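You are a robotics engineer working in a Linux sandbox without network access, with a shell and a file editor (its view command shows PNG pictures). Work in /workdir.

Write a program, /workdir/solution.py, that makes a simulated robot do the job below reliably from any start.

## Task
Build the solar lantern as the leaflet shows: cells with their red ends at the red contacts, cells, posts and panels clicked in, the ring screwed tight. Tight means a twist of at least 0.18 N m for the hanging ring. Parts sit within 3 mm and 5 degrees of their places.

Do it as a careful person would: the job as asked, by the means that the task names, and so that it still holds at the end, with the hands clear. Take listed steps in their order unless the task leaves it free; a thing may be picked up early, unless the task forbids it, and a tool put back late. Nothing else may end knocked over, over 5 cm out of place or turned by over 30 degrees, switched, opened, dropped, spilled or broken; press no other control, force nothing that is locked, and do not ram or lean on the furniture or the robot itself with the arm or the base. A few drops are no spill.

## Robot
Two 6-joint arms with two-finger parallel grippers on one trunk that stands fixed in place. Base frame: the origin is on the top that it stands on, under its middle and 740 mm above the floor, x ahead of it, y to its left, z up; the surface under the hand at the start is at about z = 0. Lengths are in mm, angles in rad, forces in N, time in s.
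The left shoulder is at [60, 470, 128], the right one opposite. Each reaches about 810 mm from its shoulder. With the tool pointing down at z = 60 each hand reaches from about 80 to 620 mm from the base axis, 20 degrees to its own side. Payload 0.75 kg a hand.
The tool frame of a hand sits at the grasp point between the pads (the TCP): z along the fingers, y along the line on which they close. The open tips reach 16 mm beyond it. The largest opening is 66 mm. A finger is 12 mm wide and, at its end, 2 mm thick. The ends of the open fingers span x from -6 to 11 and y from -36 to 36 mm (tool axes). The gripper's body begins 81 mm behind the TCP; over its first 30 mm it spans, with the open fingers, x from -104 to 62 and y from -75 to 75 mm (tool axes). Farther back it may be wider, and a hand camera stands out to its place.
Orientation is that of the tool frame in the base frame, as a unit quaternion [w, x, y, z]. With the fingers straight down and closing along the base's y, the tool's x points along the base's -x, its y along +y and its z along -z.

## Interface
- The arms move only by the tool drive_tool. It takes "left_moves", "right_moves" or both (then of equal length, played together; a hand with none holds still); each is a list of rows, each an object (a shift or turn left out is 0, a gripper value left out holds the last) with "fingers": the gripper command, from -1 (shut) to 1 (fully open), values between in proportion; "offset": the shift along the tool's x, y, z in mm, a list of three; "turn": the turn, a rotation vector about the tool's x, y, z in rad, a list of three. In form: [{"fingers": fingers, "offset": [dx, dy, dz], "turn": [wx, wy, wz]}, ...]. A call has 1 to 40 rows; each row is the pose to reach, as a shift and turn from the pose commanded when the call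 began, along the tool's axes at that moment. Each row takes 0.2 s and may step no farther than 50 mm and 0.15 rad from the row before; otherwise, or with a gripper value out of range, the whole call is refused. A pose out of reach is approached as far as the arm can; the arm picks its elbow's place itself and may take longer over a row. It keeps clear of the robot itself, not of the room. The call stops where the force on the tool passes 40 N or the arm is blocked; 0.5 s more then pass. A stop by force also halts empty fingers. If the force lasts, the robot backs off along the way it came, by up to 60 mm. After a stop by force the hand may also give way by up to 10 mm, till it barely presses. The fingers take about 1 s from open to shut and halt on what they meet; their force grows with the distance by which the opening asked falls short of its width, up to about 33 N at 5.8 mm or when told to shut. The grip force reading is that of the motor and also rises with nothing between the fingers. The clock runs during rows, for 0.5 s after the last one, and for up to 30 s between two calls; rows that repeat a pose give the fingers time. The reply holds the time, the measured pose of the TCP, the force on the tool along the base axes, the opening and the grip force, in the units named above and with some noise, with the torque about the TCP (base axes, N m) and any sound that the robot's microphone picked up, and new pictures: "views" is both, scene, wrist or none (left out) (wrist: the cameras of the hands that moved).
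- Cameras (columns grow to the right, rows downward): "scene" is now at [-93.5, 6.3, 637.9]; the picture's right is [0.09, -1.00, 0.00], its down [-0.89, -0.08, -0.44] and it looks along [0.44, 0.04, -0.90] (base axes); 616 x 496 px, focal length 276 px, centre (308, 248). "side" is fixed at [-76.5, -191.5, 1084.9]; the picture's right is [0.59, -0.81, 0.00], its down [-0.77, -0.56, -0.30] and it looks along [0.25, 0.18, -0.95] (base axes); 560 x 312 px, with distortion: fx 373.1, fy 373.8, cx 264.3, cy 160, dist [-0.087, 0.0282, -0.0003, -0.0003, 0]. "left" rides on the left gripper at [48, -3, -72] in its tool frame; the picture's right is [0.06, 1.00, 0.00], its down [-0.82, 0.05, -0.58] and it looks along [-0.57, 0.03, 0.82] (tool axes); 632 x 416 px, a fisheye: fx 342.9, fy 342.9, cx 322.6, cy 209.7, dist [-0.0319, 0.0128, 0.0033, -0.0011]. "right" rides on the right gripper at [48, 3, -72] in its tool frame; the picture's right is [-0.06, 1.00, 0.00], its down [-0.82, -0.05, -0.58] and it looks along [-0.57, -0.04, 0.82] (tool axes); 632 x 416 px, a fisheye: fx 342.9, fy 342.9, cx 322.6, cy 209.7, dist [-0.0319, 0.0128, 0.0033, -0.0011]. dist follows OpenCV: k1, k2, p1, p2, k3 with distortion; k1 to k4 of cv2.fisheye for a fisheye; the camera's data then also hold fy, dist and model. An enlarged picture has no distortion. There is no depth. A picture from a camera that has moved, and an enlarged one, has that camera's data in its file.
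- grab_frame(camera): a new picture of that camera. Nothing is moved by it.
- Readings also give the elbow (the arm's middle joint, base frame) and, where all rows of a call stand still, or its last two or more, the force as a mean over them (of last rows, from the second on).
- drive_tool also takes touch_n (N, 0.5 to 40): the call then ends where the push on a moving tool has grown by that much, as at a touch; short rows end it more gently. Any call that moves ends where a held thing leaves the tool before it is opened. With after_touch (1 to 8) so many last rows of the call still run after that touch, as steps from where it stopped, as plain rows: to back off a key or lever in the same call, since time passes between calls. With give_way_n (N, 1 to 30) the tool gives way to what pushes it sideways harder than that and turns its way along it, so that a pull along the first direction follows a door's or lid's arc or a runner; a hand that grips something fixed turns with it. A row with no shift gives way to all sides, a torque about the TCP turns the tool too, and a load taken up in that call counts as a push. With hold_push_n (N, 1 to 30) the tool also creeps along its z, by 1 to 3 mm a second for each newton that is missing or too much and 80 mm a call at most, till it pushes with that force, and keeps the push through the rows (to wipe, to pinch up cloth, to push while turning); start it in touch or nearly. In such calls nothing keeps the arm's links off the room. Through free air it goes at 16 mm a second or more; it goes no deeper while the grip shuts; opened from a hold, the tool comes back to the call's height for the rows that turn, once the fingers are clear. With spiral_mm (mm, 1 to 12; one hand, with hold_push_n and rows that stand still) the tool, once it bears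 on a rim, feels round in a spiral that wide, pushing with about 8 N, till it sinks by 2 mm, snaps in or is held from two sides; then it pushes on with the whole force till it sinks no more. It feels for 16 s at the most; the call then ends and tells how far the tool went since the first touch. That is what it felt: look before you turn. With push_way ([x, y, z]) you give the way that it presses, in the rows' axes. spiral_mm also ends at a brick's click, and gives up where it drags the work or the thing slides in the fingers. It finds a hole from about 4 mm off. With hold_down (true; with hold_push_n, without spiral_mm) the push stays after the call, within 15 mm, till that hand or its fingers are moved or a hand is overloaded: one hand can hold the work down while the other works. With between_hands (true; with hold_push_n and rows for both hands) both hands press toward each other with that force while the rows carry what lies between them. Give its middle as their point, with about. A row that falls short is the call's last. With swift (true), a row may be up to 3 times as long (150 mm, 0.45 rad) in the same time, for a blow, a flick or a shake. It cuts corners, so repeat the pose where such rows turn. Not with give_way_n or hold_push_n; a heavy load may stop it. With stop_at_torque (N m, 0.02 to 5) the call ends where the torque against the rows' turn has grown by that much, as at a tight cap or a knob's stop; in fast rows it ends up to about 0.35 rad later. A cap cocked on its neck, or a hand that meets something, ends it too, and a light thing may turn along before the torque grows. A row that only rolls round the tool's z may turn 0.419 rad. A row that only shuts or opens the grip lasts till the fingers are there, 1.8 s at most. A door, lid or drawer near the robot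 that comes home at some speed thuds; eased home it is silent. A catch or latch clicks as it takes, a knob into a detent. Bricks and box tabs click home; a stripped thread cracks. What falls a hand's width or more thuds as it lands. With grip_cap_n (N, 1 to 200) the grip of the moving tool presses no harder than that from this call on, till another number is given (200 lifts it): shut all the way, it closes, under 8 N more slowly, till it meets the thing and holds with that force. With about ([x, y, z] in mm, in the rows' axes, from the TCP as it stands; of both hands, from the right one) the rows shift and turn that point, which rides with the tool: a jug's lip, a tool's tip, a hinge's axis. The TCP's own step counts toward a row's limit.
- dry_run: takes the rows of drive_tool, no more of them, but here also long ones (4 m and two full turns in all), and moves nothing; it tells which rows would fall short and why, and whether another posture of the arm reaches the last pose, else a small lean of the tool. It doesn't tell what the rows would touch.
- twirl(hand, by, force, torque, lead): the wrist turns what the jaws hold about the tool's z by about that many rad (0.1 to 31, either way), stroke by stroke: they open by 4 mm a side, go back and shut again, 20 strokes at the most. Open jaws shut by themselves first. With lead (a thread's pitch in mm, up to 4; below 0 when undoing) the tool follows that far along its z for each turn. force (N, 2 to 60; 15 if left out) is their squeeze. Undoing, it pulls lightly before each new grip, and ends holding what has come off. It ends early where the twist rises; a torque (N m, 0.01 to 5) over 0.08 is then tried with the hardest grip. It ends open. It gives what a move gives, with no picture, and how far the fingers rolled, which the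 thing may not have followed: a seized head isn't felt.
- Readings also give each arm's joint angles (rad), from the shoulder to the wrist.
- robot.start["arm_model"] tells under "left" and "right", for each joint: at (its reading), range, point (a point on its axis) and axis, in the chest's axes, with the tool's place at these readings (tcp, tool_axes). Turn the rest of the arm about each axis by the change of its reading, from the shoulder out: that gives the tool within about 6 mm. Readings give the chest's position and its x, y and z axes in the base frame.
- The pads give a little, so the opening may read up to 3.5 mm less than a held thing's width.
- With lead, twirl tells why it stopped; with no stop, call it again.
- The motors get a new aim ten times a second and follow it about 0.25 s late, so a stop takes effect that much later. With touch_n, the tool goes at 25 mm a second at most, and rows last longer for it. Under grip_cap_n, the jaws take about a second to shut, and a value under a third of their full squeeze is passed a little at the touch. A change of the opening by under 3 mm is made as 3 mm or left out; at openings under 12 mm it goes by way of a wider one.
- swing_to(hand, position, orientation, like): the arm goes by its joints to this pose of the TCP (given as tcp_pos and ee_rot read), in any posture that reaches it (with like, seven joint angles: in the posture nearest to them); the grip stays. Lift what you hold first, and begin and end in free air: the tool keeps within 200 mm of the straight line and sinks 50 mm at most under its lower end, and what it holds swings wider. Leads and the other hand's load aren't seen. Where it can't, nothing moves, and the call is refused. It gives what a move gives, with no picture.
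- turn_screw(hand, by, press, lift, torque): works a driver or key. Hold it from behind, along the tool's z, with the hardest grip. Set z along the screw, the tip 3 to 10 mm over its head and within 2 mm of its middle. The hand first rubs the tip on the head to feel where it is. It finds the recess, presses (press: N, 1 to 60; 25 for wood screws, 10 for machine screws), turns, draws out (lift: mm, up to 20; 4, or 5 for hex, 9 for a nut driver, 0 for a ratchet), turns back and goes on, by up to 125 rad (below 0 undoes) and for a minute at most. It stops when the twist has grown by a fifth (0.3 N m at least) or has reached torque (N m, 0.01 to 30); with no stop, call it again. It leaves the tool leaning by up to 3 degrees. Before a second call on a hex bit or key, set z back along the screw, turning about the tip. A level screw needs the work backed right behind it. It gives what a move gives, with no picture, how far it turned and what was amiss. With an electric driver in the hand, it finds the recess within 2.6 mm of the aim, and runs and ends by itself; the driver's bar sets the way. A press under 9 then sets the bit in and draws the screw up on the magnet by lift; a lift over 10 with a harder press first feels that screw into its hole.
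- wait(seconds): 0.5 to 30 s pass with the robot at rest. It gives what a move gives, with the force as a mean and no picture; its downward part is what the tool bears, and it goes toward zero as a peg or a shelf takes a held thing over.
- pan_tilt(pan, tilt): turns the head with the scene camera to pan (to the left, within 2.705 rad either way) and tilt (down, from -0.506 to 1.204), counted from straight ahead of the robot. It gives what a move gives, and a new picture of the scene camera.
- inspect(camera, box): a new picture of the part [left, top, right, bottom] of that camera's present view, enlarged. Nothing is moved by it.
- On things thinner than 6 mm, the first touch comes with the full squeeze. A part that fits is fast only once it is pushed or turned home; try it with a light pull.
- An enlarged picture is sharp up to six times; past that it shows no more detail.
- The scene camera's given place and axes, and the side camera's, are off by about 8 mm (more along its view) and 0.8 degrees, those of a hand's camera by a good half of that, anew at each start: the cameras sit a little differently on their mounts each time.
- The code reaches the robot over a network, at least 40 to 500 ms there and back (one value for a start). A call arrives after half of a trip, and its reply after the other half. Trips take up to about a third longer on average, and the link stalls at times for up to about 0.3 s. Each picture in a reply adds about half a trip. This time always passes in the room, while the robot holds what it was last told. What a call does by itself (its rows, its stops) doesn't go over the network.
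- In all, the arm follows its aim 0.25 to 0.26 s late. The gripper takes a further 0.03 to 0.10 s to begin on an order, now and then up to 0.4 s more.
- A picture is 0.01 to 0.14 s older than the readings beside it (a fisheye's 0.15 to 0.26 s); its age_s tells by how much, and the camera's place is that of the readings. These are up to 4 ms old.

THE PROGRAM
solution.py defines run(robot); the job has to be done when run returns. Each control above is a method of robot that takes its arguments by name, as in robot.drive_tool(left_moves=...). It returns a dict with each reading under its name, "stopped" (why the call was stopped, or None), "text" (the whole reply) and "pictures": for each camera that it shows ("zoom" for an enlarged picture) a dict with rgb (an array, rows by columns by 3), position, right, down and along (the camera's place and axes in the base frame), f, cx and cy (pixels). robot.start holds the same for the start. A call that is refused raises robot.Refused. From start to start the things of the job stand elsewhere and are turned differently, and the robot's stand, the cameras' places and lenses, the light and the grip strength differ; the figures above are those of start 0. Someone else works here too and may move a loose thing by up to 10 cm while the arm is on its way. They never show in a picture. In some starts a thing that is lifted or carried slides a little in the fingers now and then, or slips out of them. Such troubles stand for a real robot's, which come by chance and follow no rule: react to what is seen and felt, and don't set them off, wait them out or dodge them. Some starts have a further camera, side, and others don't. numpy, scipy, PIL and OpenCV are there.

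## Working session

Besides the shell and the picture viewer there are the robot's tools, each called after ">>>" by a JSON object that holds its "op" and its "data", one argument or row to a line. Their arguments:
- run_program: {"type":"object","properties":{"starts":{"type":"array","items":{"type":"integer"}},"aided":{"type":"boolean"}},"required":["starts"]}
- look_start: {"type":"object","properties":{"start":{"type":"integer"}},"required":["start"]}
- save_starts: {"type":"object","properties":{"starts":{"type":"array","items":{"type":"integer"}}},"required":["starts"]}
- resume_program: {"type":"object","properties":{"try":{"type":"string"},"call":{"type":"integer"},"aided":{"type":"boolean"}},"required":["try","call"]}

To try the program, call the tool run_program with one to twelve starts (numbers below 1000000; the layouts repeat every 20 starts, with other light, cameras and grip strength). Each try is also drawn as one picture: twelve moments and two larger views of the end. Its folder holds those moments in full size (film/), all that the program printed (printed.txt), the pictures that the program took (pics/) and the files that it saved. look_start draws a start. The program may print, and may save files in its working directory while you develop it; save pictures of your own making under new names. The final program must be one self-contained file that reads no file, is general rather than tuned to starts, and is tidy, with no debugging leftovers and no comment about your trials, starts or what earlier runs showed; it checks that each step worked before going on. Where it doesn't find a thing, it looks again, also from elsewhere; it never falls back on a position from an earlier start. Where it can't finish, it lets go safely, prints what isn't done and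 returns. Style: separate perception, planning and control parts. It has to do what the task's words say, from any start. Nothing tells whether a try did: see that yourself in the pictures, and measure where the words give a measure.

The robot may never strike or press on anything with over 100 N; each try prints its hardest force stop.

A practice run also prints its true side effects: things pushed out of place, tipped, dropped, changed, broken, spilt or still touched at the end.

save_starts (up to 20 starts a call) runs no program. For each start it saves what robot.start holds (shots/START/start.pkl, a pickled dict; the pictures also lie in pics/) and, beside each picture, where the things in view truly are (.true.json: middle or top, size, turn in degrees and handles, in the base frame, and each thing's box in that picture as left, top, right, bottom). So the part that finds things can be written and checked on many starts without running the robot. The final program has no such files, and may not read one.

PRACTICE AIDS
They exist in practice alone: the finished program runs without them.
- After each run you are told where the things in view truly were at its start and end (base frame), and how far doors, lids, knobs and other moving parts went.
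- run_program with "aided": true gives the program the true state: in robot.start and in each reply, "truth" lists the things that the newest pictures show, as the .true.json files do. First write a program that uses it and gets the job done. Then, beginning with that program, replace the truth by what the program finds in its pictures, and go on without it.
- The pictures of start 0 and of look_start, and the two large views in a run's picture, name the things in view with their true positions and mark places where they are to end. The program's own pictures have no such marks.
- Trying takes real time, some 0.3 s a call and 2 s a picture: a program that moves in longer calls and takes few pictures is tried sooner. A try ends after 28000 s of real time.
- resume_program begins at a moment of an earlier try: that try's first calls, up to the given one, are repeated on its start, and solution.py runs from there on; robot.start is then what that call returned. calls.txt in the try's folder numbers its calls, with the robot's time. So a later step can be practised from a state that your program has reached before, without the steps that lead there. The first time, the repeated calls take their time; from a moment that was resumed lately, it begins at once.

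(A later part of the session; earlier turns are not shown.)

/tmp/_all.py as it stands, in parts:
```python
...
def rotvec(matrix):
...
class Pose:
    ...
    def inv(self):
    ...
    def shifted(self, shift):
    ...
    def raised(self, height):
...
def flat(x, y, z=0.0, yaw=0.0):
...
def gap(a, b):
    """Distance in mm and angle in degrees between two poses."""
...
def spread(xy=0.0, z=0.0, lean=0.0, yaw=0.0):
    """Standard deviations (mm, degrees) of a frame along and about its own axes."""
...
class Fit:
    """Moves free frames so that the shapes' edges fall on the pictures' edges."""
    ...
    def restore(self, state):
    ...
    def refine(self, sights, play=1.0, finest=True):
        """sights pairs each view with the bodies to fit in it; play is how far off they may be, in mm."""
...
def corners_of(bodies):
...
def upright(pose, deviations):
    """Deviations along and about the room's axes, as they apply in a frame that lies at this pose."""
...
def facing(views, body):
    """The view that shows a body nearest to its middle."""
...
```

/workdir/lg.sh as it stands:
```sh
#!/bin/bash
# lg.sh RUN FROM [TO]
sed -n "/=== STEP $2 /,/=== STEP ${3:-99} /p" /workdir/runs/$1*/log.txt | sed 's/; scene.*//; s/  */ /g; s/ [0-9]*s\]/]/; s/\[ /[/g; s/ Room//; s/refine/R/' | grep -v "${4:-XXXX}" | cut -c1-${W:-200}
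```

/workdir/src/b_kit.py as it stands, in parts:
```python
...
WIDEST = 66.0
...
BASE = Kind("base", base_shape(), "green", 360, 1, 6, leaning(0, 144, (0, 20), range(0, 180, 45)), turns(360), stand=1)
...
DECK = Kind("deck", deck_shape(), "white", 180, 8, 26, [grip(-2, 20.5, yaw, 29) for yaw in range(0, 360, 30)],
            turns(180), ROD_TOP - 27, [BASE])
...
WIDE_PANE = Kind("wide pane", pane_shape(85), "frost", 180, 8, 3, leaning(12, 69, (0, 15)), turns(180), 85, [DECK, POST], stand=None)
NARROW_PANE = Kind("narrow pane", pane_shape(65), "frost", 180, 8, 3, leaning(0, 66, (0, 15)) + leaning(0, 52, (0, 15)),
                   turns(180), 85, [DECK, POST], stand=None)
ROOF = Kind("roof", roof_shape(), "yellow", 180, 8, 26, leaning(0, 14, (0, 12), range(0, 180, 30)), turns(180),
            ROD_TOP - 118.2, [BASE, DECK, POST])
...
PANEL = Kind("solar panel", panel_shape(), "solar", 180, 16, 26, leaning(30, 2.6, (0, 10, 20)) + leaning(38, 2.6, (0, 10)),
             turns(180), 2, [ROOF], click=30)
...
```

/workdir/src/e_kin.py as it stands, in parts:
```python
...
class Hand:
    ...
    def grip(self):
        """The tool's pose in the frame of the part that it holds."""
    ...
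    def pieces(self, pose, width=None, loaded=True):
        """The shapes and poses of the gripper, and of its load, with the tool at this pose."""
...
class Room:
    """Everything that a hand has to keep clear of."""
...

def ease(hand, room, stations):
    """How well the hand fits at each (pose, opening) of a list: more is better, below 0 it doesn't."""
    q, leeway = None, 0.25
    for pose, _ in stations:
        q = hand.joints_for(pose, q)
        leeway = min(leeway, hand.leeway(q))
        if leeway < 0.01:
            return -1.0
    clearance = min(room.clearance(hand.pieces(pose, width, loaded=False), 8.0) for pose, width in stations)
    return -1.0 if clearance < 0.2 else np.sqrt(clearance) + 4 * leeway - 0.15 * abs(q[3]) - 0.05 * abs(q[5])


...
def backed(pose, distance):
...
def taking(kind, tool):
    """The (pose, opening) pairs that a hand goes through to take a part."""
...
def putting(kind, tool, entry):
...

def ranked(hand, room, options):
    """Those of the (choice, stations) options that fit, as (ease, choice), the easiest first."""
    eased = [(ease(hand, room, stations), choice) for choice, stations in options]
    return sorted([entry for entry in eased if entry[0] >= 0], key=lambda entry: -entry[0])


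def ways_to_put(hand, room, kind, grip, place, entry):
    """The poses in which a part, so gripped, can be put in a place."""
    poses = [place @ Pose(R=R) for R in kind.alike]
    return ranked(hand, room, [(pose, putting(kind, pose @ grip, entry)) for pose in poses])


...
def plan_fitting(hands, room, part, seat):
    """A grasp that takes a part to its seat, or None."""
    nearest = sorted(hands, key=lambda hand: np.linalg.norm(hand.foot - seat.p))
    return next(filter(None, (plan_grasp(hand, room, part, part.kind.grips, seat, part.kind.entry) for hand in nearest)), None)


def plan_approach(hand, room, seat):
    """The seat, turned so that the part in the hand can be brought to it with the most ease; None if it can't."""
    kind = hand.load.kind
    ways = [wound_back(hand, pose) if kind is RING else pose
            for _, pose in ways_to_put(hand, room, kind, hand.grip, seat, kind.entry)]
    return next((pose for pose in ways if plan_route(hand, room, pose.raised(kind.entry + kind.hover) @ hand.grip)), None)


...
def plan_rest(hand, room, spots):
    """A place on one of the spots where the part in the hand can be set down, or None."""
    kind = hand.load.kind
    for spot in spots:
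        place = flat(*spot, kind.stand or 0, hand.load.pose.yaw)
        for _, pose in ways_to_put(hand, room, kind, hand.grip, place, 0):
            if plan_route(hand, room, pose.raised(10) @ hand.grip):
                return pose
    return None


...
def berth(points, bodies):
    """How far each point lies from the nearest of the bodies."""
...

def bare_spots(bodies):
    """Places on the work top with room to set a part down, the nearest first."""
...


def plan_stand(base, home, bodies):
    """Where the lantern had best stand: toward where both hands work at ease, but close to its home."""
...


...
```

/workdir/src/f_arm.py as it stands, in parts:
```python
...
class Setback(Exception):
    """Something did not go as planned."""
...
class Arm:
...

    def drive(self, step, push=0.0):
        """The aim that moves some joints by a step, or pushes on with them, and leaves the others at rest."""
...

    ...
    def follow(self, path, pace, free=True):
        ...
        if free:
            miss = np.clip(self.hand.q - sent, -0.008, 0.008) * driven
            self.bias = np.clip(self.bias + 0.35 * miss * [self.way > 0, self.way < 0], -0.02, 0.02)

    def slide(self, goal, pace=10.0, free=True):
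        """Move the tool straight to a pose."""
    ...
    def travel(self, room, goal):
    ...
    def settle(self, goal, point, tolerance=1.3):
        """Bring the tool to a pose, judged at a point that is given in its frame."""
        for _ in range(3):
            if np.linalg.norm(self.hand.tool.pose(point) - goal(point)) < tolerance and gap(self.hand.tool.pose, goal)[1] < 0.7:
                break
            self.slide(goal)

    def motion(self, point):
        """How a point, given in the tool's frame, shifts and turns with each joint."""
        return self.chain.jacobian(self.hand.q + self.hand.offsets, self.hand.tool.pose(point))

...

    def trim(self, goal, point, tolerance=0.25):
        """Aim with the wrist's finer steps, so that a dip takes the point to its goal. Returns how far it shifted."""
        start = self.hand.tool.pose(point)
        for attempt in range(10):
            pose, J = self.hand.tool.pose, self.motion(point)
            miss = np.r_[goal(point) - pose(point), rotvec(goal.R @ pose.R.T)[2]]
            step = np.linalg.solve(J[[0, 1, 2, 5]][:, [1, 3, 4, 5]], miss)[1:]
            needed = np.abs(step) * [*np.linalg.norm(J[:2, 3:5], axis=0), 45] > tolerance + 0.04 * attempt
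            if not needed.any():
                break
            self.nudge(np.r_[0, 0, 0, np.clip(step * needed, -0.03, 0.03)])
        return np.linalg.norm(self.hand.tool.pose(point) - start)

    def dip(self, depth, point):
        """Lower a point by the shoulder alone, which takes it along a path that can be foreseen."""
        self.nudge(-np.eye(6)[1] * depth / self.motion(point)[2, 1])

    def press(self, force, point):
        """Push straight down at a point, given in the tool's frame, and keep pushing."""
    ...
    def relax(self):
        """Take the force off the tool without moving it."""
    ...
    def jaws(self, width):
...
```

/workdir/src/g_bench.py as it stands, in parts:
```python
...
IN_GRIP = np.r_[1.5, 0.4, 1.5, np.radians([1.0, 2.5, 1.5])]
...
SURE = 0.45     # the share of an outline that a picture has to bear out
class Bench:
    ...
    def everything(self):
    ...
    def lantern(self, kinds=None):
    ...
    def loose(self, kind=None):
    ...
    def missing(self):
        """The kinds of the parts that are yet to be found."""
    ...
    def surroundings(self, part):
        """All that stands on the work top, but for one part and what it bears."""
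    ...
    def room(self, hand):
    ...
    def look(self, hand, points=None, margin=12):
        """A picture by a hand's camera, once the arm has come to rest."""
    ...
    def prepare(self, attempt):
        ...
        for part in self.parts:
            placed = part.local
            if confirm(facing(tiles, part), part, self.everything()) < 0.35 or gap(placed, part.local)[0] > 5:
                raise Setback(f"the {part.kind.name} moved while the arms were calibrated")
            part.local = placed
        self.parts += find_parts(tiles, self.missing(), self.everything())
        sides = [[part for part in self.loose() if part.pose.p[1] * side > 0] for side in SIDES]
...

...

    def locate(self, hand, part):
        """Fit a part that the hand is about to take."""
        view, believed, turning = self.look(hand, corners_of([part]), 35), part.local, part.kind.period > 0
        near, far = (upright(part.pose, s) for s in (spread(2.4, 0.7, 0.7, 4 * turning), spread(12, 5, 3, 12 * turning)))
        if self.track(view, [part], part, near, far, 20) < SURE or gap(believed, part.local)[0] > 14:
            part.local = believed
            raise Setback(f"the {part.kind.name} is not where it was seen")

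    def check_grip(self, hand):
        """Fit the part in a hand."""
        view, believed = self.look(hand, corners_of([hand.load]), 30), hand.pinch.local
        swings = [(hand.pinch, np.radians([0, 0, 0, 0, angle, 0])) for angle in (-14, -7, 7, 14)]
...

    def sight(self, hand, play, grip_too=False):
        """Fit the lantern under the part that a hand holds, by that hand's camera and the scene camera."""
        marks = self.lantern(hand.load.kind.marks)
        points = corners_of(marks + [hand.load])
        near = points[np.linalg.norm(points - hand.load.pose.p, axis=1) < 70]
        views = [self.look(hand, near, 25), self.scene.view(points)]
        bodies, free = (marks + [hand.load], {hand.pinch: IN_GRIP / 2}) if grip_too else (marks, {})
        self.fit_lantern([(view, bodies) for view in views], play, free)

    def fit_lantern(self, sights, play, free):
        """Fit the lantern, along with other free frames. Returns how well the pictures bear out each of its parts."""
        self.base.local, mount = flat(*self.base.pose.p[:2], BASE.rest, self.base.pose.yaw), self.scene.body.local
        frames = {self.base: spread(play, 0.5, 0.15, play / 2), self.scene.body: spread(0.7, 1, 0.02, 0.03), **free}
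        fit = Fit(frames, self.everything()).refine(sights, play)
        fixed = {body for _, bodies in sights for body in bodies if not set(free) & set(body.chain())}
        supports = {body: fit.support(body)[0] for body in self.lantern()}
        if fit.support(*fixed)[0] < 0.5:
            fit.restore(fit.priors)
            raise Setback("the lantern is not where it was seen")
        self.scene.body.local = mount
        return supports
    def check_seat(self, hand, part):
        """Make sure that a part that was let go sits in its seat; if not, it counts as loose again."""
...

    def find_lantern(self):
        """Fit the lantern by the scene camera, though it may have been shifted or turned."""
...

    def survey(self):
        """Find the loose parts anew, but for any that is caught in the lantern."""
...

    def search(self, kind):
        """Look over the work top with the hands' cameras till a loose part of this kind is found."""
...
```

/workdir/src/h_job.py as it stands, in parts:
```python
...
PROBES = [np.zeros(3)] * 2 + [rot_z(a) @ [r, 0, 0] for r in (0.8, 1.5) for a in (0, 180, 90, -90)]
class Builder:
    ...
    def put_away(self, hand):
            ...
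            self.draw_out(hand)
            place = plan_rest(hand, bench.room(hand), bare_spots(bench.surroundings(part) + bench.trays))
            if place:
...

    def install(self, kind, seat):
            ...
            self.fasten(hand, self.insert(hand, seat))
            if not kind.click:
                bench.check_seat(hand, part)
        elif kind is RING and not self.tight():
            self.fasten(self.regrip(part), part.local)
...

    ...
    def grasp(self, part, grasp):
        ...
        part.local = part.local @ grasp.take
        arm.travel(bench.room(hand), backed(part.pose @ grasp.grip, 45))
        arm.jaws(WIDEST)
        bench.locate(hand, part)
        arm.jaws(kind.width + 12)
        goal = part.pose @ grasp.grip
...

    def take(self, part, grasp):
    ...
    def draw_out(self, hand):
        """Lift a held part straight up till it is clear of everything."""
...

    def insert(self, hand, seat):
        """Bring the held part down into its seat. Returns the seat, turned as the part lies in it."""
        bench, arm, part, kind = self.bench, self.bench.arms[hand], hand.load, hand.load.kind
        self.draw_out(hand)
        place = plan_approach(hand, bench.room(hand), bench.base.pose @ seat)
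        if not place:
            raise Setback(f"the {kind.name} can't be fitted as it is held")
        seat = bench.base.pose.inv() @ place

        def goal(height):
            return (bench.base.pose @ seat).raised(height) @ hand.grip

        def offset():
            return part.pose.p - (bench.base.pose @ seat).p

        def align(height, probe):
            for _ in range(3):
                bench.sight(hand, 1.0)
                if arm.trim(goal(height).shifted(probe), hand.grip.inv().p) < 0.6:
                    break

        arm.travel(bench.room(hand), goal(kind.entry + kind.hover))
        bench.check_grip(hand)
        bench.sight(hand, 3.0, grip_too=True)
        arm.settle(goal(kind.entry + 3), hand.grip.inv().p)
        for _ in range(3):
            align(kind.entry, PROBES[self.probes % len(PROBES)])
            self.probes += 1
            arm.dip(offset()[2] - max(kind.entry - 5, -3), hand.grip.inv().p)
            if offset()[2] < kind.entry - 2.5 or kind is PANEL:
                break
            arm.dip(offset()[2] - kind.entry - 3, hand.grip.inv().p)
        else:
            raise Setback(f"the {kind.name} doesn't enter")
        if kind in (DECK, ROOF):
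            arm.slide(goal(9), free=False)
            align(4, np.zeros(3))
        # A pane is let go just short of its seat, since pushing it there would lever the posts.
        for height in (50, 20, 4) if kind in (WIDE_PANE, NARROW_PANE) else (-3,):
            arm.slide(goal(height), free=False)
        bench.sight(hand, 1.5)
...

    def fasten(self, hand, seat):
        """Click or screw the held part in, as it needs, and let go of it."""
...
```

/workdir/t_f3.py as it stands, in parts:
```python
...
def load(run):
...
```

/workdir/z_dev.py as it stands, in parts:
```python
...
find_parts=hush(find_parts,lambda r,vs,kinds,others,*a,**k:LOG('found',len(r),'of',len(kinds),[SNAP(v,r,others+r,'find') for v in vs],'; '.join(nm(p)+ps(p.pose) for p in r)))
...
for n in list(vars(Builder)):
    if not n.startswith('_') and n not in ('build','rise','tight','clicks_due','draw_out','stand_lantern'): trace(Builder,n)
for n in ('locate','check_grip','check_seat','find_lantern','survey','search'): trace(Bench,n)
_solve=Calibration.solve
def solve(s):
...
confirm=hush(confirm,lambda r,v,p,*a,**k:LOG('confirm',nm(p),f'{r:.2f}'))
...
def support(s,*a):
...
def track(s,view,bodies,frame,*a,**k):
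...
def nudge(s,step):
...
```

```bash
cd /workdir && for r in 026_start0 026_start10; do grep -h "=== STEP [0-9]* \|< dip\|< relax.*load\|< press.*load\|heard" runs/$r/log.txt | sed 's/^\[[0-9]* [0-9]*s\] *//; s/=== STEP \([0-9]*\).*/\nS\1/; s/F\[ *\([-0-9.]*\) *\([-0-9.]*\) *\([-0-9.]*\) *\] w[0-9.]* load/Fz\3/; s/< //; s/CALL drive_tool None//; s/int64 //; s/ y[-0-9.]* l[0-9.]*)/)/' | tr '\n' ' ' | sed 's/  S/\nS/g' | cut -c1-420; echo; done
```

```text
 S0 dip 9.06  Fz1.8(-0.8,20.7,23.3) relax  Fz-2.6(0.2,21.1,16.8) press  Fz8.7(0.1,21.0,16.8) press  Fz9.3(-0.0,20.9,16.8) press  Fz13.8(-0.3,21.0,16.6) press  Fz15.(-1.2,21.1,16.3)  ['heard: snap'] press  Fz19.6(-4.4,20.7,13.8) relax  Fz-2.4(-4.4,20.9,13.9)
S1 relax  Fz0.6(48.6,-135.0,7.7)
S1 dip 8.75  Fz1.5(1.1,-23.3,21.1) relax  Fz-1.5(-0.0,-20.5,15.0) press  Fz9.5(-0.0,-20.6,14.9) press  Fz13.8(0.1,-20.7,14.9) press  Fz14.4(0.2,-20.7,14.8)  ['heard: snap'] press  Fz17.8(0.4,-21.2,13.3) relax  Fz-2.5(0.4,-21.3,13.5)
S2 dip 7.48  Fz0.7(1.7,-1.0,155.9) relax  Fz-0.4(0.8,-0.3,22.8)
S3 dip 8.42  Fz-0.4(-2.2,1.5,157.9) dip -5.10  Fz0.4(-2.3,1.3,165.8) dip 12.20  Fz3.1(-2.6,1.3,158.8) dip -4.23  Fz-1.8(-0.2,0.2,164.0) dip 11.62  Fz-0.3(-2.6,2.9,158.9) dip -4.13  Fz0.6(-2.0,2.8,166.3)
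S3 dip 7.41  Fz-2.(-1.7,0.8,156.9) relax  Fz1.2(-1.1,0.8,50.8)
S3 dip 8.47  Fz-2.9(-0.1,0.2,154.2) relax  Fz-1.7(0.6,0.7,50.8)
S4 dip 9.28  Fz0.(-0.7,-0.4,157.0) relax  Fz-2.1(-0.5,-0.0,107.0)
S5 dip 10.46  Fz3.5(47.7,36.6,40.5) dip -1.14  Fz-4.(46.9,36.7,40.4) dip 8.92  Fz3.9(47.9,36.9,40.5) dip -1.09  Fz-0.7(48.3,36.9,41.8) dip 9.33  Fz2.2(46.6,36.9,34.3) relax  Fz-0.2(46.5,36.0,32.6) press  Fz9.5(46.9,36.0,32.4) press  Fz16.7(46.5,36.0,32.2)  ['heard: snap'] press  Fz19.6(46.5,35.8,31.4) relax  Fz3.7(46.3,35.8,31.4)
S6 dip 7.63  Fz1.3(45.4,-36.1,35.1) relax  Fz1.(46.7,-36.2,33.1) press  Fz11.2(46.5,-36.2,32.9) press  Fz13.4(46.4,-36.2,32.7)  ['heard: snap'] press  Fz17.4(46.2,-35.9,32.0) relax  Fz3.6(46.2,-35.9,32.0)
S7 dip 7.76  Fz0.4(-46.5,35.9,33.3) relax  Fz0.9(-45.2,35.8,32.8) press  Fz13.3(-45.0,35.8,32.6)  ['heard: snap'] press  Fz15.(-45.7,35.9,31.7) relax  Fz-0.5(-45.5,36.0,31.8)
S8 dip 6.80  Fz1.5(-46.6,-35.8,32.7) relax  Fz-0.6(-45.2,-36.1,32.7) press  Fz12.6(-45.3,-36.0,32.4) press  Fz14.4(-45.4,-36.1,32.3)  ['heard: snap'] press  Fz16.4(-45.4,-36.1,31.4) relax  Fz-2.9(-45.8,-35.8,31.5)
S9 dip 9.81  Fz0.3(0.3,35.3,118.3) CALL wait None ['heard: pop'] relax  Fz-0.6(0.1,35.7,41.9)  ['heard: snap']
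S10 dip 9.47  Fz4.5(2.8,-36.6,125.6) dip -1.36  Fz2.6(3.4,-36.5,128.7) dip 8.94  Fz3.(3.9,-37.2,125.2) dip -1.79  Fz2.5(2.9,-37.0,129.9) dip 11.12  Fz1.8(5.3,-36.3,124.9) dip -2.10  Fz3.1(4.9,-36.1,129.8)
S10 dip 8.88  Fz4.(1.9,-36.7,125.0) dip -2.04  Fz1.(1.3,-36.3,128.1) dip 9.09  Fz1.5(0.3,-36.0,120.9) relax  Fz-1.8(-1.6,-35.9,40.9)
S11 dip 9.02  Fz3.6(46.8,0.5,119.6)  ['heard: pop']  ['heard: pop']  ['heard: pop'] relax  Fz-2.7(45.9,1.9,44.3)  ['heard: snap']  ['heard: snap']  ['heard: snap']
S12 dip 9.30  Fz2.(-45.8,-0.3,120.1) relax  Fz-0.9(-46.1,0.3,42.9)
S13 dip 9.27  Fz-1.1(-1.2,0.8,155.8) relax  Fz-1.3(-0.2,-0.0,118.0)
S14 dip 8.00  Fz3.2(-1.8,0.8,158.1) dip -4.94  Fz1.(-0.9,-0.1,164.8) dip 10.35  Fz-0.5(-0.5,0.4,156.7)
S14 dip 7.33  Fz0.5(0.1,0.5,156.0)
S14 relax  Fz-1.(51.8,-135.3,-1.7)
S14 dip 9.24  Fz0.1(0.9,-1.0,154.4) relax  Fz0.(0.7,0.8,140.1)
S15 relax  Fz0.2(48.3,-137.0,-2.0) dip 8.07  Fz1.7(0.9,-0.1,159.4) dip -3.63  Fz-3.7(-1.1,0.6,161.5) dip 8.43  Fz-2.5(-1.9,0.3,155.3) relax  Fz-2.3(-0.3,0.4,155.2) press 4  Fz9.9(-0.3,0.4,155.1) relax  Fz-2.1(-3.1,-2.0,153.7) press 4  Fz8.3(-6.6,-1.9,154.6) relax  Fz0.2(-1.6,-1.4,153.9) press 4  Fz7.6(-5.7,-1.5,153.7) relax  Fz-0.3(-1.4,-1.6,153.3) press 4  Fz10.8(-6.3,-1.5,153.9) relax  Fz0.1(-2.1,-1.6,153.5) press 
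S16
S16
S16 relax  Fz-3.3(-65.4,-91.6,0.3)
S16
S16
S16
S16
S16 

 S0
S0
S0 relax  Fz-1.2(-125.0,-49.4,9.2)
S0 dip 8.42  Fz2.(-0.4,21.2,22.4) relax  Fz-1.4(0.5,21.0,15.2)  ['heard: snap'] press  Fz8.6(0.3,21.0,14.7) relax  Fz-1.6(0.3,21.2,14.7)
S1
S1
S1 relax  Fz-1.4(-94.4,-72.4,9.2)
S1 dip 7.92  Fz2.(0.4,-21.4,22.7) relax  Fz-0.7(0.9,-21.2,17.0) press  Fz7.1(0.6,-21.5,16.0) press  Fz12.3(0.6,-21.4,15.6) press  Fz16.8(0.6,-21.5,15.6) press  Fz18.7(0.4,-21.7,15.4)  ['heard: snap'] press  Fz21.6(-0.1,-21.4,13.2) relax  Fz1.1(0.2,-21.0,13.5)
S2 dip 7.88  Fz3.2(1.3,-1.1,157.6) dip -5.37  Fz-0.7(0.4,-0.1,163.1) dip 8.20  Fz1.8(1.5,-0.1,153.8) relax  Fz1.(0.9,-0.3,23.4)
S3 dip 6.41  Fz3.1(-0.9,1.9,157.8) dip -5.23  Fz3.(-0.9,2.1,165.3) dip 12.49  Fz-2.9(-0.2,0.8,153.2) relax  Fz-1.5(-1.0,2.0,51.0)
S4 dip 9.35  Fz3.7(-0.6,1.1,158.1) dip -4.91  Fz-0.3(-0.5,-0.8,162.7) dip 8.41  Fz0.3(-0.4,0.1,153.5) relax  Fz-1.1(-0.8,0.7,107.8)
S5 dip 8.46  Fz1.5(45.6,36.0,34.9) relax  Fz-1.5(46.7,35.8,32.7) press  Fz11.2(46.4,35.8,32.5) press  Fz15.7(45.8,35.7,32.3)  ['heard: snap'] press  Fz12.5(45.9,35.5,31.3) relax  Fz-1.9(45.6,35.4,31.6)
S6 dip 8.25  Fz1.7(46.0,-35.8,34.5) relax  Fz-0.3(46.6,-35.9,32.8) press  Fz11.3(45.9,-36.1,32.4) press  Fz11.4(45.8,-35.9,32.3)  ['heard: snap'] press  Fz14.7(45.9,-36.2,31.6) relax  Fz4.5(46.2,-36.2,31.8)
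S7 dip 7.06  Fz0.(-47.0,36.1,32.5) relax  Fz0.(-45.5,35.9,32.5) press  Fz9.6(-45.8,35.8,32.2) press  Fz14.7(-45.7,35.8,32.1)  ['heard: snap'] press  Fz15.(-46.0,35.9,31.2) relax  Fz0.1(-46.0,36.0,31.5)
S8 dip 8.97  Fz1.4(-45.9,-36.2,35.4) relax  Fz-2.9(-46.6,-35.8,32.5) press  Fz7.7(-45.3,-36.1,32.3) press  Fz15.9(-45.3,-36.1,32.1)  ['heard: snap'] press  Fz15.3(-45.9,-36.6,31.1) relax  Fz-2.3(-46.2,-36.5,31.2)
S9 dip 8.17  Fz-0.1(1.7,35.9,119.0)  ['heard: pop'] relax  Fz-2.9(1.1,35.8,44.3)  ['heard: snap']
S10 dip 8.66  Fz-1.3(0.3,-35.5,117.9)  ['heard: pop'] relax  Fz-2.2(0.2,-35.4,42.6)
S10
S10
S10 dip 7.98  Fz-2.7(1.0,-35.8,116.6)  ['heard: pop'] relax  Fz-1.(2.2,-35.2,41.4)  ['heard: snap']  ['heard: snap']
S11 dip 8.15  Fz-2.9(45.8,0.8,116.8) relax  Fz2.3(46.5,-0.1,42.6)
S12 dip 8.18  Fz-1.4(-46.2,0.3,119.5) relax  Fz-2.9(-46.7,0.4,43.0)
S12
S12
S12
S12
S12
S12
S12 
```

```bash
cd /workdir && W=190 ./lg.sh 026_start12 2 9 'withdraw\|recover\|XX\|install\|fetch\|> take\|> grasp\|> check\|> locate' | tail -48 | head -22; python3 ov.py 026_start12 150-155 c3 s0.7
```

```text
[394] R [146, 147] base 0.74/711 ; base 0.4 -0.1 -0.4 |0.0 0.4 -0.0
[398] < trim (207.4,30.0,196.5 y46.3 l151.3) 0.50 point miss [0.05 0.59 2.57] F[-0.6 2.3 -2. ] w24.3 load(-1.5,-0.0,162.6 y-0.1 l0.1)
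[399] < dip 7.57 F[-3.1 6.9 -2. ] w24.3 load(-1.5,-0.1,153.6 y-0.2 l1.2)
[400] < slide (207.4,30.0,68.5 y46.3 l151.3) miss [-1.34 0.93 -0.4 ][0.08 0.1 -0.36] F[-0.1 -2.1 2.2] w24.3 load(-0.7,-1.6,31.6 y-0.4 l0.1)
[403] R [148, 149] base 0.55/564 ; base 0.1 -1.2 -0.3 |0.0 0.0 -0.2
[403] ! insert the lantern is not where it was seen
[403] === STEP 2r7 call 403
[403] > find_lantern
[404] track base [150] close 0.51/167 wide 0.47/122 0.2 -1.2 0.1 |0.1 -0.1 -0.4
[404] === STEP 2 call 404 real 591 setbacks 7
[404] > insert left (0.0,0.0,23.0 y0.0 l0.0)
[405] < slide (206.1,30.9,207.8 y46.1 l151.3) miss [0.17 0.98 -1.24][0.23 0.12 0.23] F[0.2 -0.1 -5.9] w24.3 load(-1.6,-0.4,169.6 y0.3 l0.8)
[406] < travel (206.3,30.5,207.0 y45.8 l151.0) miss [-0.06 0.11 -0.63][0.39 0.07 0.21] F[-4.6 9.3 -3.7] w24.3 load(-0.1,0.0,169.4 y0.2 l0.4)
[408] track deck [151] close 0.91/220 wide 0.91/221 -0.1 -0.1 -0.0 |-0.2 0.2 -0.1
[411] R [152, 153] base 0.71/680, deck 0.94/858 ; base -0.8 0.8 0.2 |-0.0 0.3 0.3
[412] < slide (207.2,30.8,200.1 y45.9 l151.2) miss [-0.86 -0.16 -1.8 ][0.37 0.19 0.26] F[1. -3.2 2.7] w24.3 load(-0.4,-1.0,161.2 y0.3 l0.4)
[413] < slide (207.2,30.8,200.1 y45.9 l151.2) miss [0.64 0.13 -0.4 ][0.16 0.02 -0.14] F[-1. -0.5 -4.9] w24.3 load(-1.0,0.5,162.6 y-0.1 l0.2)
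[416] R [154, 155] base 0.72/696 ; base 0.1 -0.1 -0.3 |0.0 0.3 -0.0
[416] < trim (207.8,30.7,196.6 y45.9 l151.2) 0.00 point miss [0.1 0.14 3.58] F[-0.1 -0.4 -4.1] w24.3 load(-1.0,0.9,163.6 y0.0 l0.1)
[417] < dip 8.58 F[0. 0.1 2. ] w24.3 load(-0.1,2.3,156.5 y-0.0 l0.6)
[418] CALL drive_tool stopped in row 11 (left hand): the force on the tool passed its limit at 40 N (the readings are from after the stop); the commanded pose is now the measured one ['stops
[418] ! slide the arm was stopped in row 11 (left hand): the force on the tool passed its limit at 40 N (the readings are from after the stop); the commanded pose is now the measured one
```

View /workdir/v/a.png

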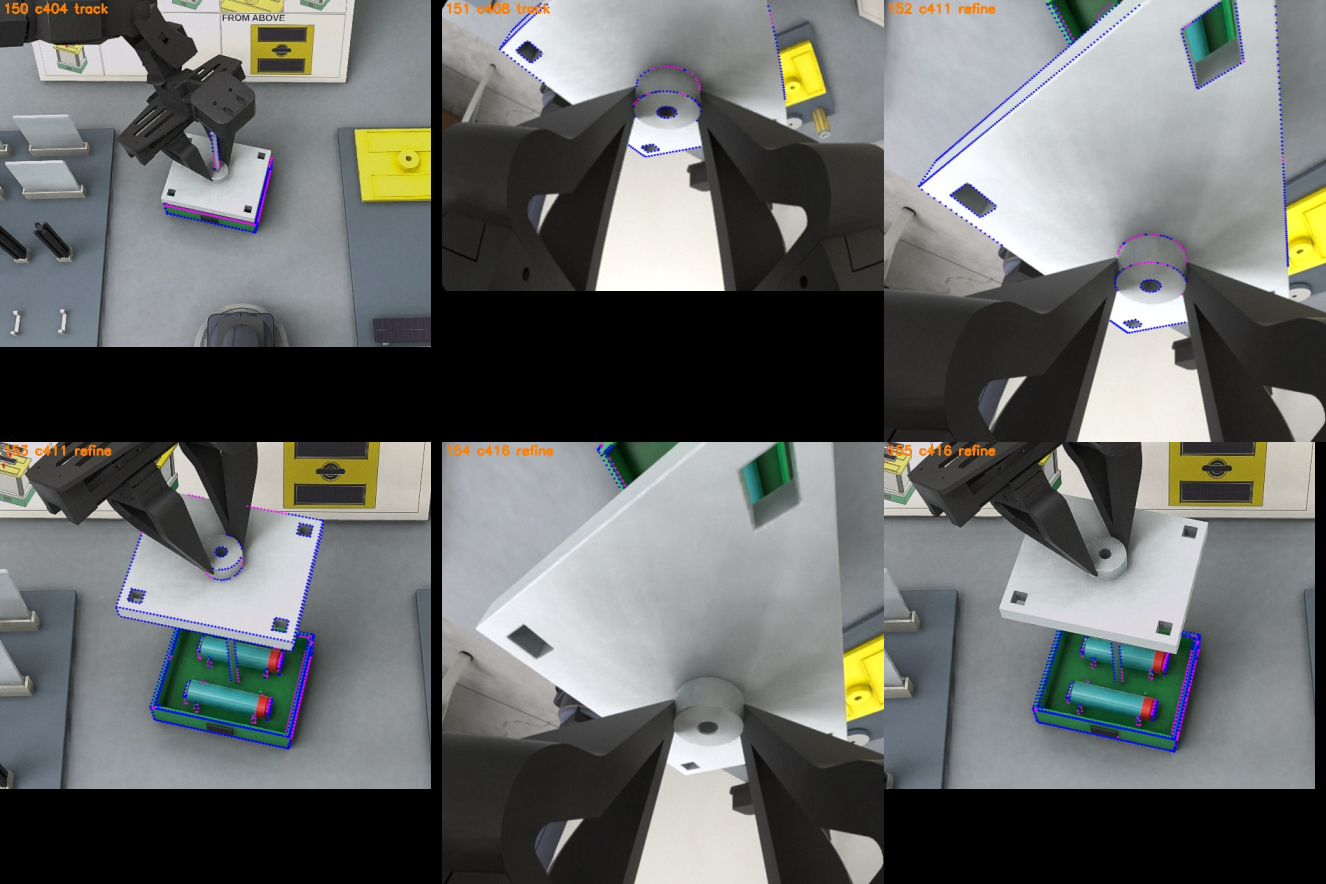

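```bash
cd /workdir && python3 - <<'EOF'
import re
def sub(p,old,new,n=1):
    s=open('src/'+p).read(); assert s.count(old)>=1,(p,old[:60]); assert n!=1 or s.count(old)==1,(p,'multi',old[:60]); open('src/'+p,'w').write(s.replace(old,new))
def between(p,a,b,new):
    s=open('src/'+p).read(); i=s.index(a); j=s.index(b,i) if b else len(s); open('src/'+p,'w').write(s[:i]+new+s[j:])
open('ed.py','w').write('''def sub(p,old,new,n=1):
    s=open('/workdir/src/'+p).read(); assert s.count(old)>=1,(p,old[:60]); assert n!=1 or s.count(old)==1,(p,'multi',old[:60]); open('/workdir/src/'+p,'w').write(s.replace(old,new))
def between(p,a,b,new):
    s=open('/workdir/src/'+p).read(); i=s.index(a); j=s.index(b,i) if b else len(s); open('/workdir/src/'+p,'w').write(s[:i]+new+s[j:])
''')
between('f_arm.py','    def trim(','    def dip(','''    def trim(self, goal, point, tolerance=0.25):
        """Aim with the wrist's finer steps, so that a dip takes the point to its goal. Returns how far it shifted."""
        start, tried = self.hand.tool.pose(point), np.zeros(6, bool)
        for attempt in range(10):
            pose, J = self.hand.tool.pose, self.motion(point)
            miss = np.r_[goal(point) - pose(point), rotvec(goal.R @ pose.R.T)[2]]
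            step = np.r_[0, 0, 0, np.linalg.solve(J[[0, 1, 2, 5]][:, [1, 3, 4, 5]], miss)[1:]]
            self.learn(-step * tried, 0.6)
            tried = np.abs(step) * [*np.linalg.norm(J[:2, :5], axis=0), 45] > tolerance + 0.04 * attempt
            if not tried.any():
                break
            self.nudge(np.clip(step * tried, -0.03, 0.03))
        return np.linalg.norm(self.hand.tool.pose(point) - start)

''')
sub('f_arm.py','''            miss = np.clip(self.hand.q - sent, -0.008, 0.008) * driven
            self.bias = np.clip(self.bias + 0.35 * miss * [self.way > 0, self.way < 0], -0.02, 0.02)
''','''            self.learn((self.hand.q - sent) * driven, 0.35)
''')
sub('f_arm.py','''    def drive(self, step''','''    def learn(self, miss, gain):
        """Correct the lag, for the way each joint went last, by how far it has come to rest beyond its goal."""
        self.bias = np.clip(self.bias + gain * np.clip(miss, -0.008, 0.008) * [self.way > 0, self.way < 0], -0.02, 0.02)

    def drive(self, step''')
# planning
sub('e_kin.py','''def ease(hand, room, stations):
    """How well the hand fits at each (pose, opening) of a list: more is better, below 0 it doesn't."""''','''def ease(hand, room, stations, brush=0.0):
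    """How well the hand fits at each (pose, opening) of a list: more is better, below 0 it doesn't.

    It may brush things by so many mm."""''')
sub('e_kin.py','''        if leeway < 0.01:
            return -1.0
    clearance = min(room.clearance(hand.pieces(pose, width, loaded=False), 8.0) for pose, width in stations)
    return -1.0 if clearance < 0.2 else np.sqrt(clearance) + 4 * leeway - 0.15 * abs(q[3]) - 0.05 * abs(q[5])''','''        if leeway < 0.02 - 0.008 * brush:
            return -1.0
    clearance = brush + min(room.clearance(hand.pieces(pose, width, loaded=False), 8.0) for pose, width in stations)
    return -1.0 if clearance < 0.2 else 1 + np.sqrt(clearance) + 4 * leeway - 0.15 * abs(q[3]) - 0.05 * abs(q[5])''')
sub('e_kin.py','def ranked(hand, room, options):','def ranked(hand, room, options, brush=0.0):')
sub('e_kin.py','ease(hand, room, stations), choice','ease(hand, room, stations, brush), choice')
sub('e_kin.py','def ways_to_put(hand, room, kind, grip, place, entry):','def ways_to_put(hand, room, kind, grip, place, entry, brush=0.0):')
sub('e_kin.py','putting(kind, pose @ grip, entry)) for pose in poses])','putting(kind, pose @ grip, entry)) for pose in poses], brush)')
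sub('e_kin.py','ways_to_put(hand, room, kind, hand.grip, seat, kind.entry)]','ways_to_put(hand, room, kind, hand.grip, seat, kind.entry, 2.0)]')
sub('e_kin.py','ways_to_put(hand, room, kind, hand.grip, place, 0):','ways_to_put(hand, room, kind, hand.grip, place, 0, 2.0):')
sub('e_kin.py','key=lambda hand: np.linalg.norm(hand.foot - seat.p))','key=lambda hand: np.linalg.norm(hand.foot - [seat.p, part.pose.p], axis=1).sum())')
between('e_kin.py','def bare_spots','def plan_stand','''def bare_spots(kind, bodies):
    """Places on the work top with room to set a part down, those near the robot first."""
    grid = np.array([[x, y, 4.0] for x in range(90, 300, 20) for y in range(-200, 201, 20)])
    reach = np.linalg.norm(kind.shape.vertices[:, :2], axis=1).max()
    return [point[:2] for point in grid[berth(grid, bodies) > max(33, 0.8 * reach + 5)]]


''')
sub('h_job.py','bare_spots(bench.surroundings(part) + bench.trays)','bare_spots(part.kind, bench.surroundings(part) + bench.trays)',2)
# bench
between('g_bench.py','    def locate(','    def check_grip','''    def locate(self, hand, part):
        """Fit a part that the hand is about to take. Returns how far off it was."""
        view, believed, turning = self.look(hand, corners_of([part]), 35), part.local, part.kind.period > 0
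        near, far = (upright(part.pose, s) for s in (spread(2.4, 0.7, 0.7, 4 * turning), spread(12, 7, 3, 12 * turning)))
        if self.track(view, [part], part, near, far, 20) < 0.55:
            part.local = believed
            self.parts.remove(part)
            raise Setback(f"the {part.kind.name} is not where it was seen")
        return gap(believed, part.local)[0]

''')
between('g_bench.py','    def sight(','    def find_lantern','''    def sight(self, hand, play, grip_too=False):
        """Fit the lantern under the part that a hand holds, by that hand's camera and the scene camera."""
        marks = self.lantern(hand.load.kind.marks)
        bodies = marks + [hand.load]
        points = corners_of(bodies)
        near = points[np.linalg.norm(points - hand.load.pose.p, axis=1) < 70]
        sights = [(self.look(hand, near, 25), bodies if grip_too else marks), (self.scene.view(points), bodies)]
        self.fit_lantern(sights, play, {hand.pinch: IN_GRIP / 2} if grip_too else {})

    def fit_lantern(self, sights, play, free):
        """Fit the lantern, along with other free frames."""
        self.base.local, mount = flat(*self.base.pose.p[:2], BASE.rest, self.base.pose.yaw), self.scene.body.local
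        frames = {self.base: spread(play, 0.5, 0.15, play / 2), self.scene.body: spread(0.7, 1, 0.02, 0.03), **free}
        fit = Fit(frames, self.everything()).refine(sights, play)
        if fit.support(*self.lantern())[0] < SURE:
            fit.restore(fit.priors)
            raise Setback("the lantern is not where it was seen")
        self.scene.body.local = mount

''')
between('g_bench.py','    def survey(','    def search','''    def still_there(self, tiles, part):
        placed = part.local
        there = confirm(facing(tiles, part), part, self.everything()) > 0.35 and gap(placed, part.local)[0] < 5
        part.local = placed
        return there

    def survey(self):
        """Find the loose parts that have gone astray."""
        tiles = self.tiles()
        astray = [part for part in self.loose() if not self.still_there(tiles, part)]
        self.parts = [part for part in self.parts if part not in astray]
        self.parts += find_parts(tiles, self.missing(), self.everything())

''')
sub('g_bench.py','''            placed = part.local
            if confirm(facing(tiles, part), part, self.everything()) < 0.35 or gap(placed, part.local)[0] > 5:
                raise Setback(f"the {part.kind.name} moved while the arms were calibrated")
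            part.local = placed
''','''            if not self.still_there(tiles, part):
                raise Setback(f"the {part.kind.name} moved while the arms were calibrated")
''')
# job
sub('h_job.py','''            if not kind.click:
                bench.check_seat(hand, part)
''','')
sub('h_job.py','''        arm.travel(bench.room(hand), backed(part.pose @ grasp.grip, 45))
        arm.jaws(WIDEST)
        bench.locate(hand, part)
''','''        for _ in range(3):
            arm.travel(bench.room(hand), backed(part.pose @ grasp.grip, 45))
            arm.jaws(WIDEST)
            if bench.locate(hand, part) < 10:
                break
        if ease(hand, Room(bench.surroundings(part)), taking(kind, part.pose @ grasp.grip), 2.0) < 0:
            raise Setback(f"the {kind.name} can't be taken as planned")
''')
between('h_job.py','    def insert(','    def fasten','''    def insert(self, hand, seat):
        """Bring the held part down into its seat. Returns the seat, turned as the part lies in it."""
        bench, kind = self.bench, hand.load.kind
        self.draw_out(hand)
        place = plan_approach(hand, bench.room(hand), bench.base.pose @ seat)
        if not place:
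            raise Setback(f"the {kind.name} can't be fitted as it is held")
        seat = bench.base.pose.inv() @ place
        bench.arms[hand].travel(bench.room(hand), self.over(hand, seat, kind.entry + kind.hover))
        bench.check_grip(hand)
        bench.sight(hand, 3.0, grip_too=True)
        if not any(self.enter(hand, seat) for _ in range(3)):
            raise Setback(f"the {kind.name} doesn't enter")
        if not any(self.lower(hand, seat) for _ in range(3)):
            raise Setback(f"the {kind.name} doesn't go home")
        return seat

    def over(self, hand, seat, height):
        """The tool's pose that holds its part so high over a seat."""
        return (self.bench.base.pose @ seat).raised(height) @ hand.grip

    def height(self, hand, seat):
        """How high the held part is over a seat."""
        return hand.load.pose.p[2] - (self.bench.base.pose @ seat).p[2]

    def enter(self, hand, seat):
        """Aim the held part just over where it meets the lantern, and dip it. Returns whether it went in."""
        arm, entry, point = self.bench.arms[hand], hand.load.kind.entry, hand.grip.inv().p
        probe, self.probes = PROBES[self.probes % len(PROBES)], self.probes + 1
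        arm.settle(self.over(hand, seat, entry + 3), point)
        for _ in range(3):
            self.bench.sight(hand, 1.0)
            if arm.trim(self.over(hand, seat, entry).shifted(probe), point) < 0.6:
                break
        arm.dip(self.height(hand, seat) - max(entry - 5, -3), point)
        if self.height(hand, seat) > entry - 4.5:
            arm.press(3, point)
        if self.height(hand, seat) < entry - 3 or hand.load.kind is PANEL:
            return True
        arm.dip(self.height(hand, seat) - entry - 4, point)
        return False

    def lower(self, hand, seat):
        """Take a part that has entered down to its seat. Returns whether it got there."""
        arm, kind = self.bench.arms[hand], hand.load.kind
        # A pane is let go just short of its seat, since pushing it there would lever the posts.
        last = 4 if kind in (WIDE_PANE, NARROW_PANE) else -3
        for height in [h for h in (kind.entry - 12, kind.entry - 35, kind.entry - 70) if h > 20] + [10] * (kind.entry > 15):
            arm.slide(self.over(hand, seat, height), free=False)
            if self.height(hand, seat) > height + 6:
                raise Setback(f"the {kind.name} sticks")
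        if kind in (DECK, ROOF):
            self.bench.sight(hand, 1.5)
        arm.slide(self.over(hand, seat, last), free=False)
        self.bench.sight(hand, 1.5)
        arm.relax()
        return self.height(hand, seat) < max(last, 0) + (4 if kind.click or last > 0 else 2.5)

''')
sub('h_job.py','''[h for h in (kind.entry - 12, kind.entry - 35, kind.entry - 70) if h > 20] + [10] * (kind.entry > 15):''','''stages:''')
sub('h_job.py','''        for height in stages:''','''        stages = [kind.entry - depth for depth in (12, 35, 70) if 20 < kind.entry - depth < self.height(hand, seat)]
        for height in stages + [10] * (kind.entry > 15):''')
EOF
sed -i "s/for n in ('locate','check_grip','check_seat',/for n in ('locate','check_grip',/; s/'draw_out','stand_lantern')/'draw_out','stand_lantern','over','height')/" z_dev.py
grep -n "def drop" -A4 src/e_kin.py; python3 t_plan.py 0,195,21,-75 & python3 t_plan.py 13,205,25; wait
```

```text
102:    def drop(self):
103-        """The load has gone; till it is seen again it is taken to lie below."""
104-        part, pose = self.load, self.load.pose
105-        self.load, part.parent, part.local = None, None, flat(*pose.p[:2], part.kind.rest, pose.yaw)
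106-
0 (195,21,1 y-75) cel1.9 cel0.9 der1.5 LEr1.1 mir1.2 pol1.0 pol1.0 pol1.5 pol1.6 wil1.4 wil1.5 nal0.7 nal1.3 ror1.2 ser1.3 NONE-rin sor1.3 sor1.5 12s
13 (205,25,1 y-106) cel1.8 cel1.1 der1.4 LEr1.0 mir1.1 pol0.9 pol1.2 pol1.4 pol1.6 wil1.3 wil1.5 nal0.8 nal1.3 ror1.1 ser1.2 rir0.7 sor1.4 sor1.4 14s
```

```bash
cd /workdir && python3 - <<'EOF'
from ed import *
sub('g_bench.py','''            self.parts.remove(part)
''','')
EOF
python3 build.py z_dev.py x_job.py 026_start0:16
```

```text
/workdir/runs/026_start0 ['[1645 2536s] === STEP 16 call 1645 real 1858 setbacks 0\n', '[1659 2562s] === STEP 16 call 1659 real 1873 setbacks 1\n', '[1660 2562s] === STEP 16 call 1660 real 1878 setbacks 2\n', '[1673 2599s] === STEP 16 call 1673 real 1902 setbacks 3\n', '[1682 2622s] === STEP 16 call 1682 real 1919 setbacks 4\n', '[1691 2645s] === STEP 16 call 1691 real 1936 setbacks 5\n', '[1700 2668s] === STEP 16 call 1700 real 1952 setbacks 6\n', '[1709 2691s] === STEP 16 call 1709 real 1969 setbacks 7\n', '[1715 2714s] end call 1715 real 1979\n']
2327 lines
```

>>> {"op": "resume_program", "data": {
  "try": "026_start0",
  "call": 1645,
  "aided": true
}}

```text
start 0: the program ran to its end; ended at 2850 s after 170 calls; force stops 0; side effects: none; picture: runs/028_start0/film.png
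truly, at the start (base frame, mm): lantern base middle [192.0, -27.0, 80.0], turned -71.0 degrees; lantern deck middle [105.0, -210.0, 22.0], turned -90.0 degrees; led column middle [255.0, -330.0, 36.0], turned -90.0 degrees; mirror cone middle [195.0, -330.0, 15.0], turned -90.0 degrees; wide frosted pane middle [213.0, 332.0, 50.0], turned -89.0 degrees; narrow frosted pane middle [214.0, 222.0, 50.0], turned -89.0 degrees; wide frosted pane middle [273.0, 333.0, 50.0], turned -89.0 degrees; narrow frosted pane middle [274.0, 223.0, 50.0], turned -89.0 degrees; lantern roof middle [230.0, -210.0, 20.0], turned -90.0 degrees; red seal middle [130.0, -330.0, 12.0], turned -90.0 degrees; lantern cell middle [52.0, 330.0, 20.0], turned -89.0 degrees; lantern cell middle [53.0, 220.0, 20.0], turned -89.0 degrees; corner post middle [131.0, 351.0, 55.0], turned -89.0 degrees; corner post middle [132.0, 301.0, 55.0], turned -89.0 degrees; corner post middle [133.0, 251.0, 55.0], turned -89.0 degrees; corner post middle [133.0, 201.0, 55.0], turned -89.0 degrees
truly, at the end (base frame, mm): lantern base middle [193.0, 16.0, 80.0], turned -74.0 degrees; lantern deck middle [194.0, 16.0, 38.0], turned -74.0 degrees; led column middle [194.0, 16.0, 80.0], turned 62.0 degrees; mirror cone middle [194.0, 16.0, 115.0], turned 79.0 degrees; narrow frosted pane middle [207.0, -28.0, 81.0], turned -164.0 degrees; wide frosted pane middle [160.0, 7.0, 81.0], turned -74.0 degrees; narrow frosted pane middle [182.0, 61.0, 81.0], turned -164.0 degrees; lantern roof middle [194.0, 16.0, 130.0], turned -73.0 degrees; red seal middle [194.0, 17.0, 146.0], turned -49.0 degrees; corner post middle [147.0, 51.0, 78.0], turned -74.0 degrees; corner post middle [216.0, 71.0, 77.0], turned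 -74.0 degrees; corner post middle [172.0, -38.0, 78.0], turned -74.0 degrees; corner post middle [241.0, -18.0, 78.0], turned -74.0 degrees; hanging ring middle [194.0, 17.0, 175.0], turned -179.0 degrees; solar panel middle [224.0, 25.0, 132.0], turned -73.0 degrees; solar panel middle [164.0, 7.0, 132.0], turned 106.0 degrees
Step 17: the grip missed the solar panel.
Step 17: the solar panel is not where it was seen.
Step 17: the grip missed the solar panel.
done 18 unheard 0
```

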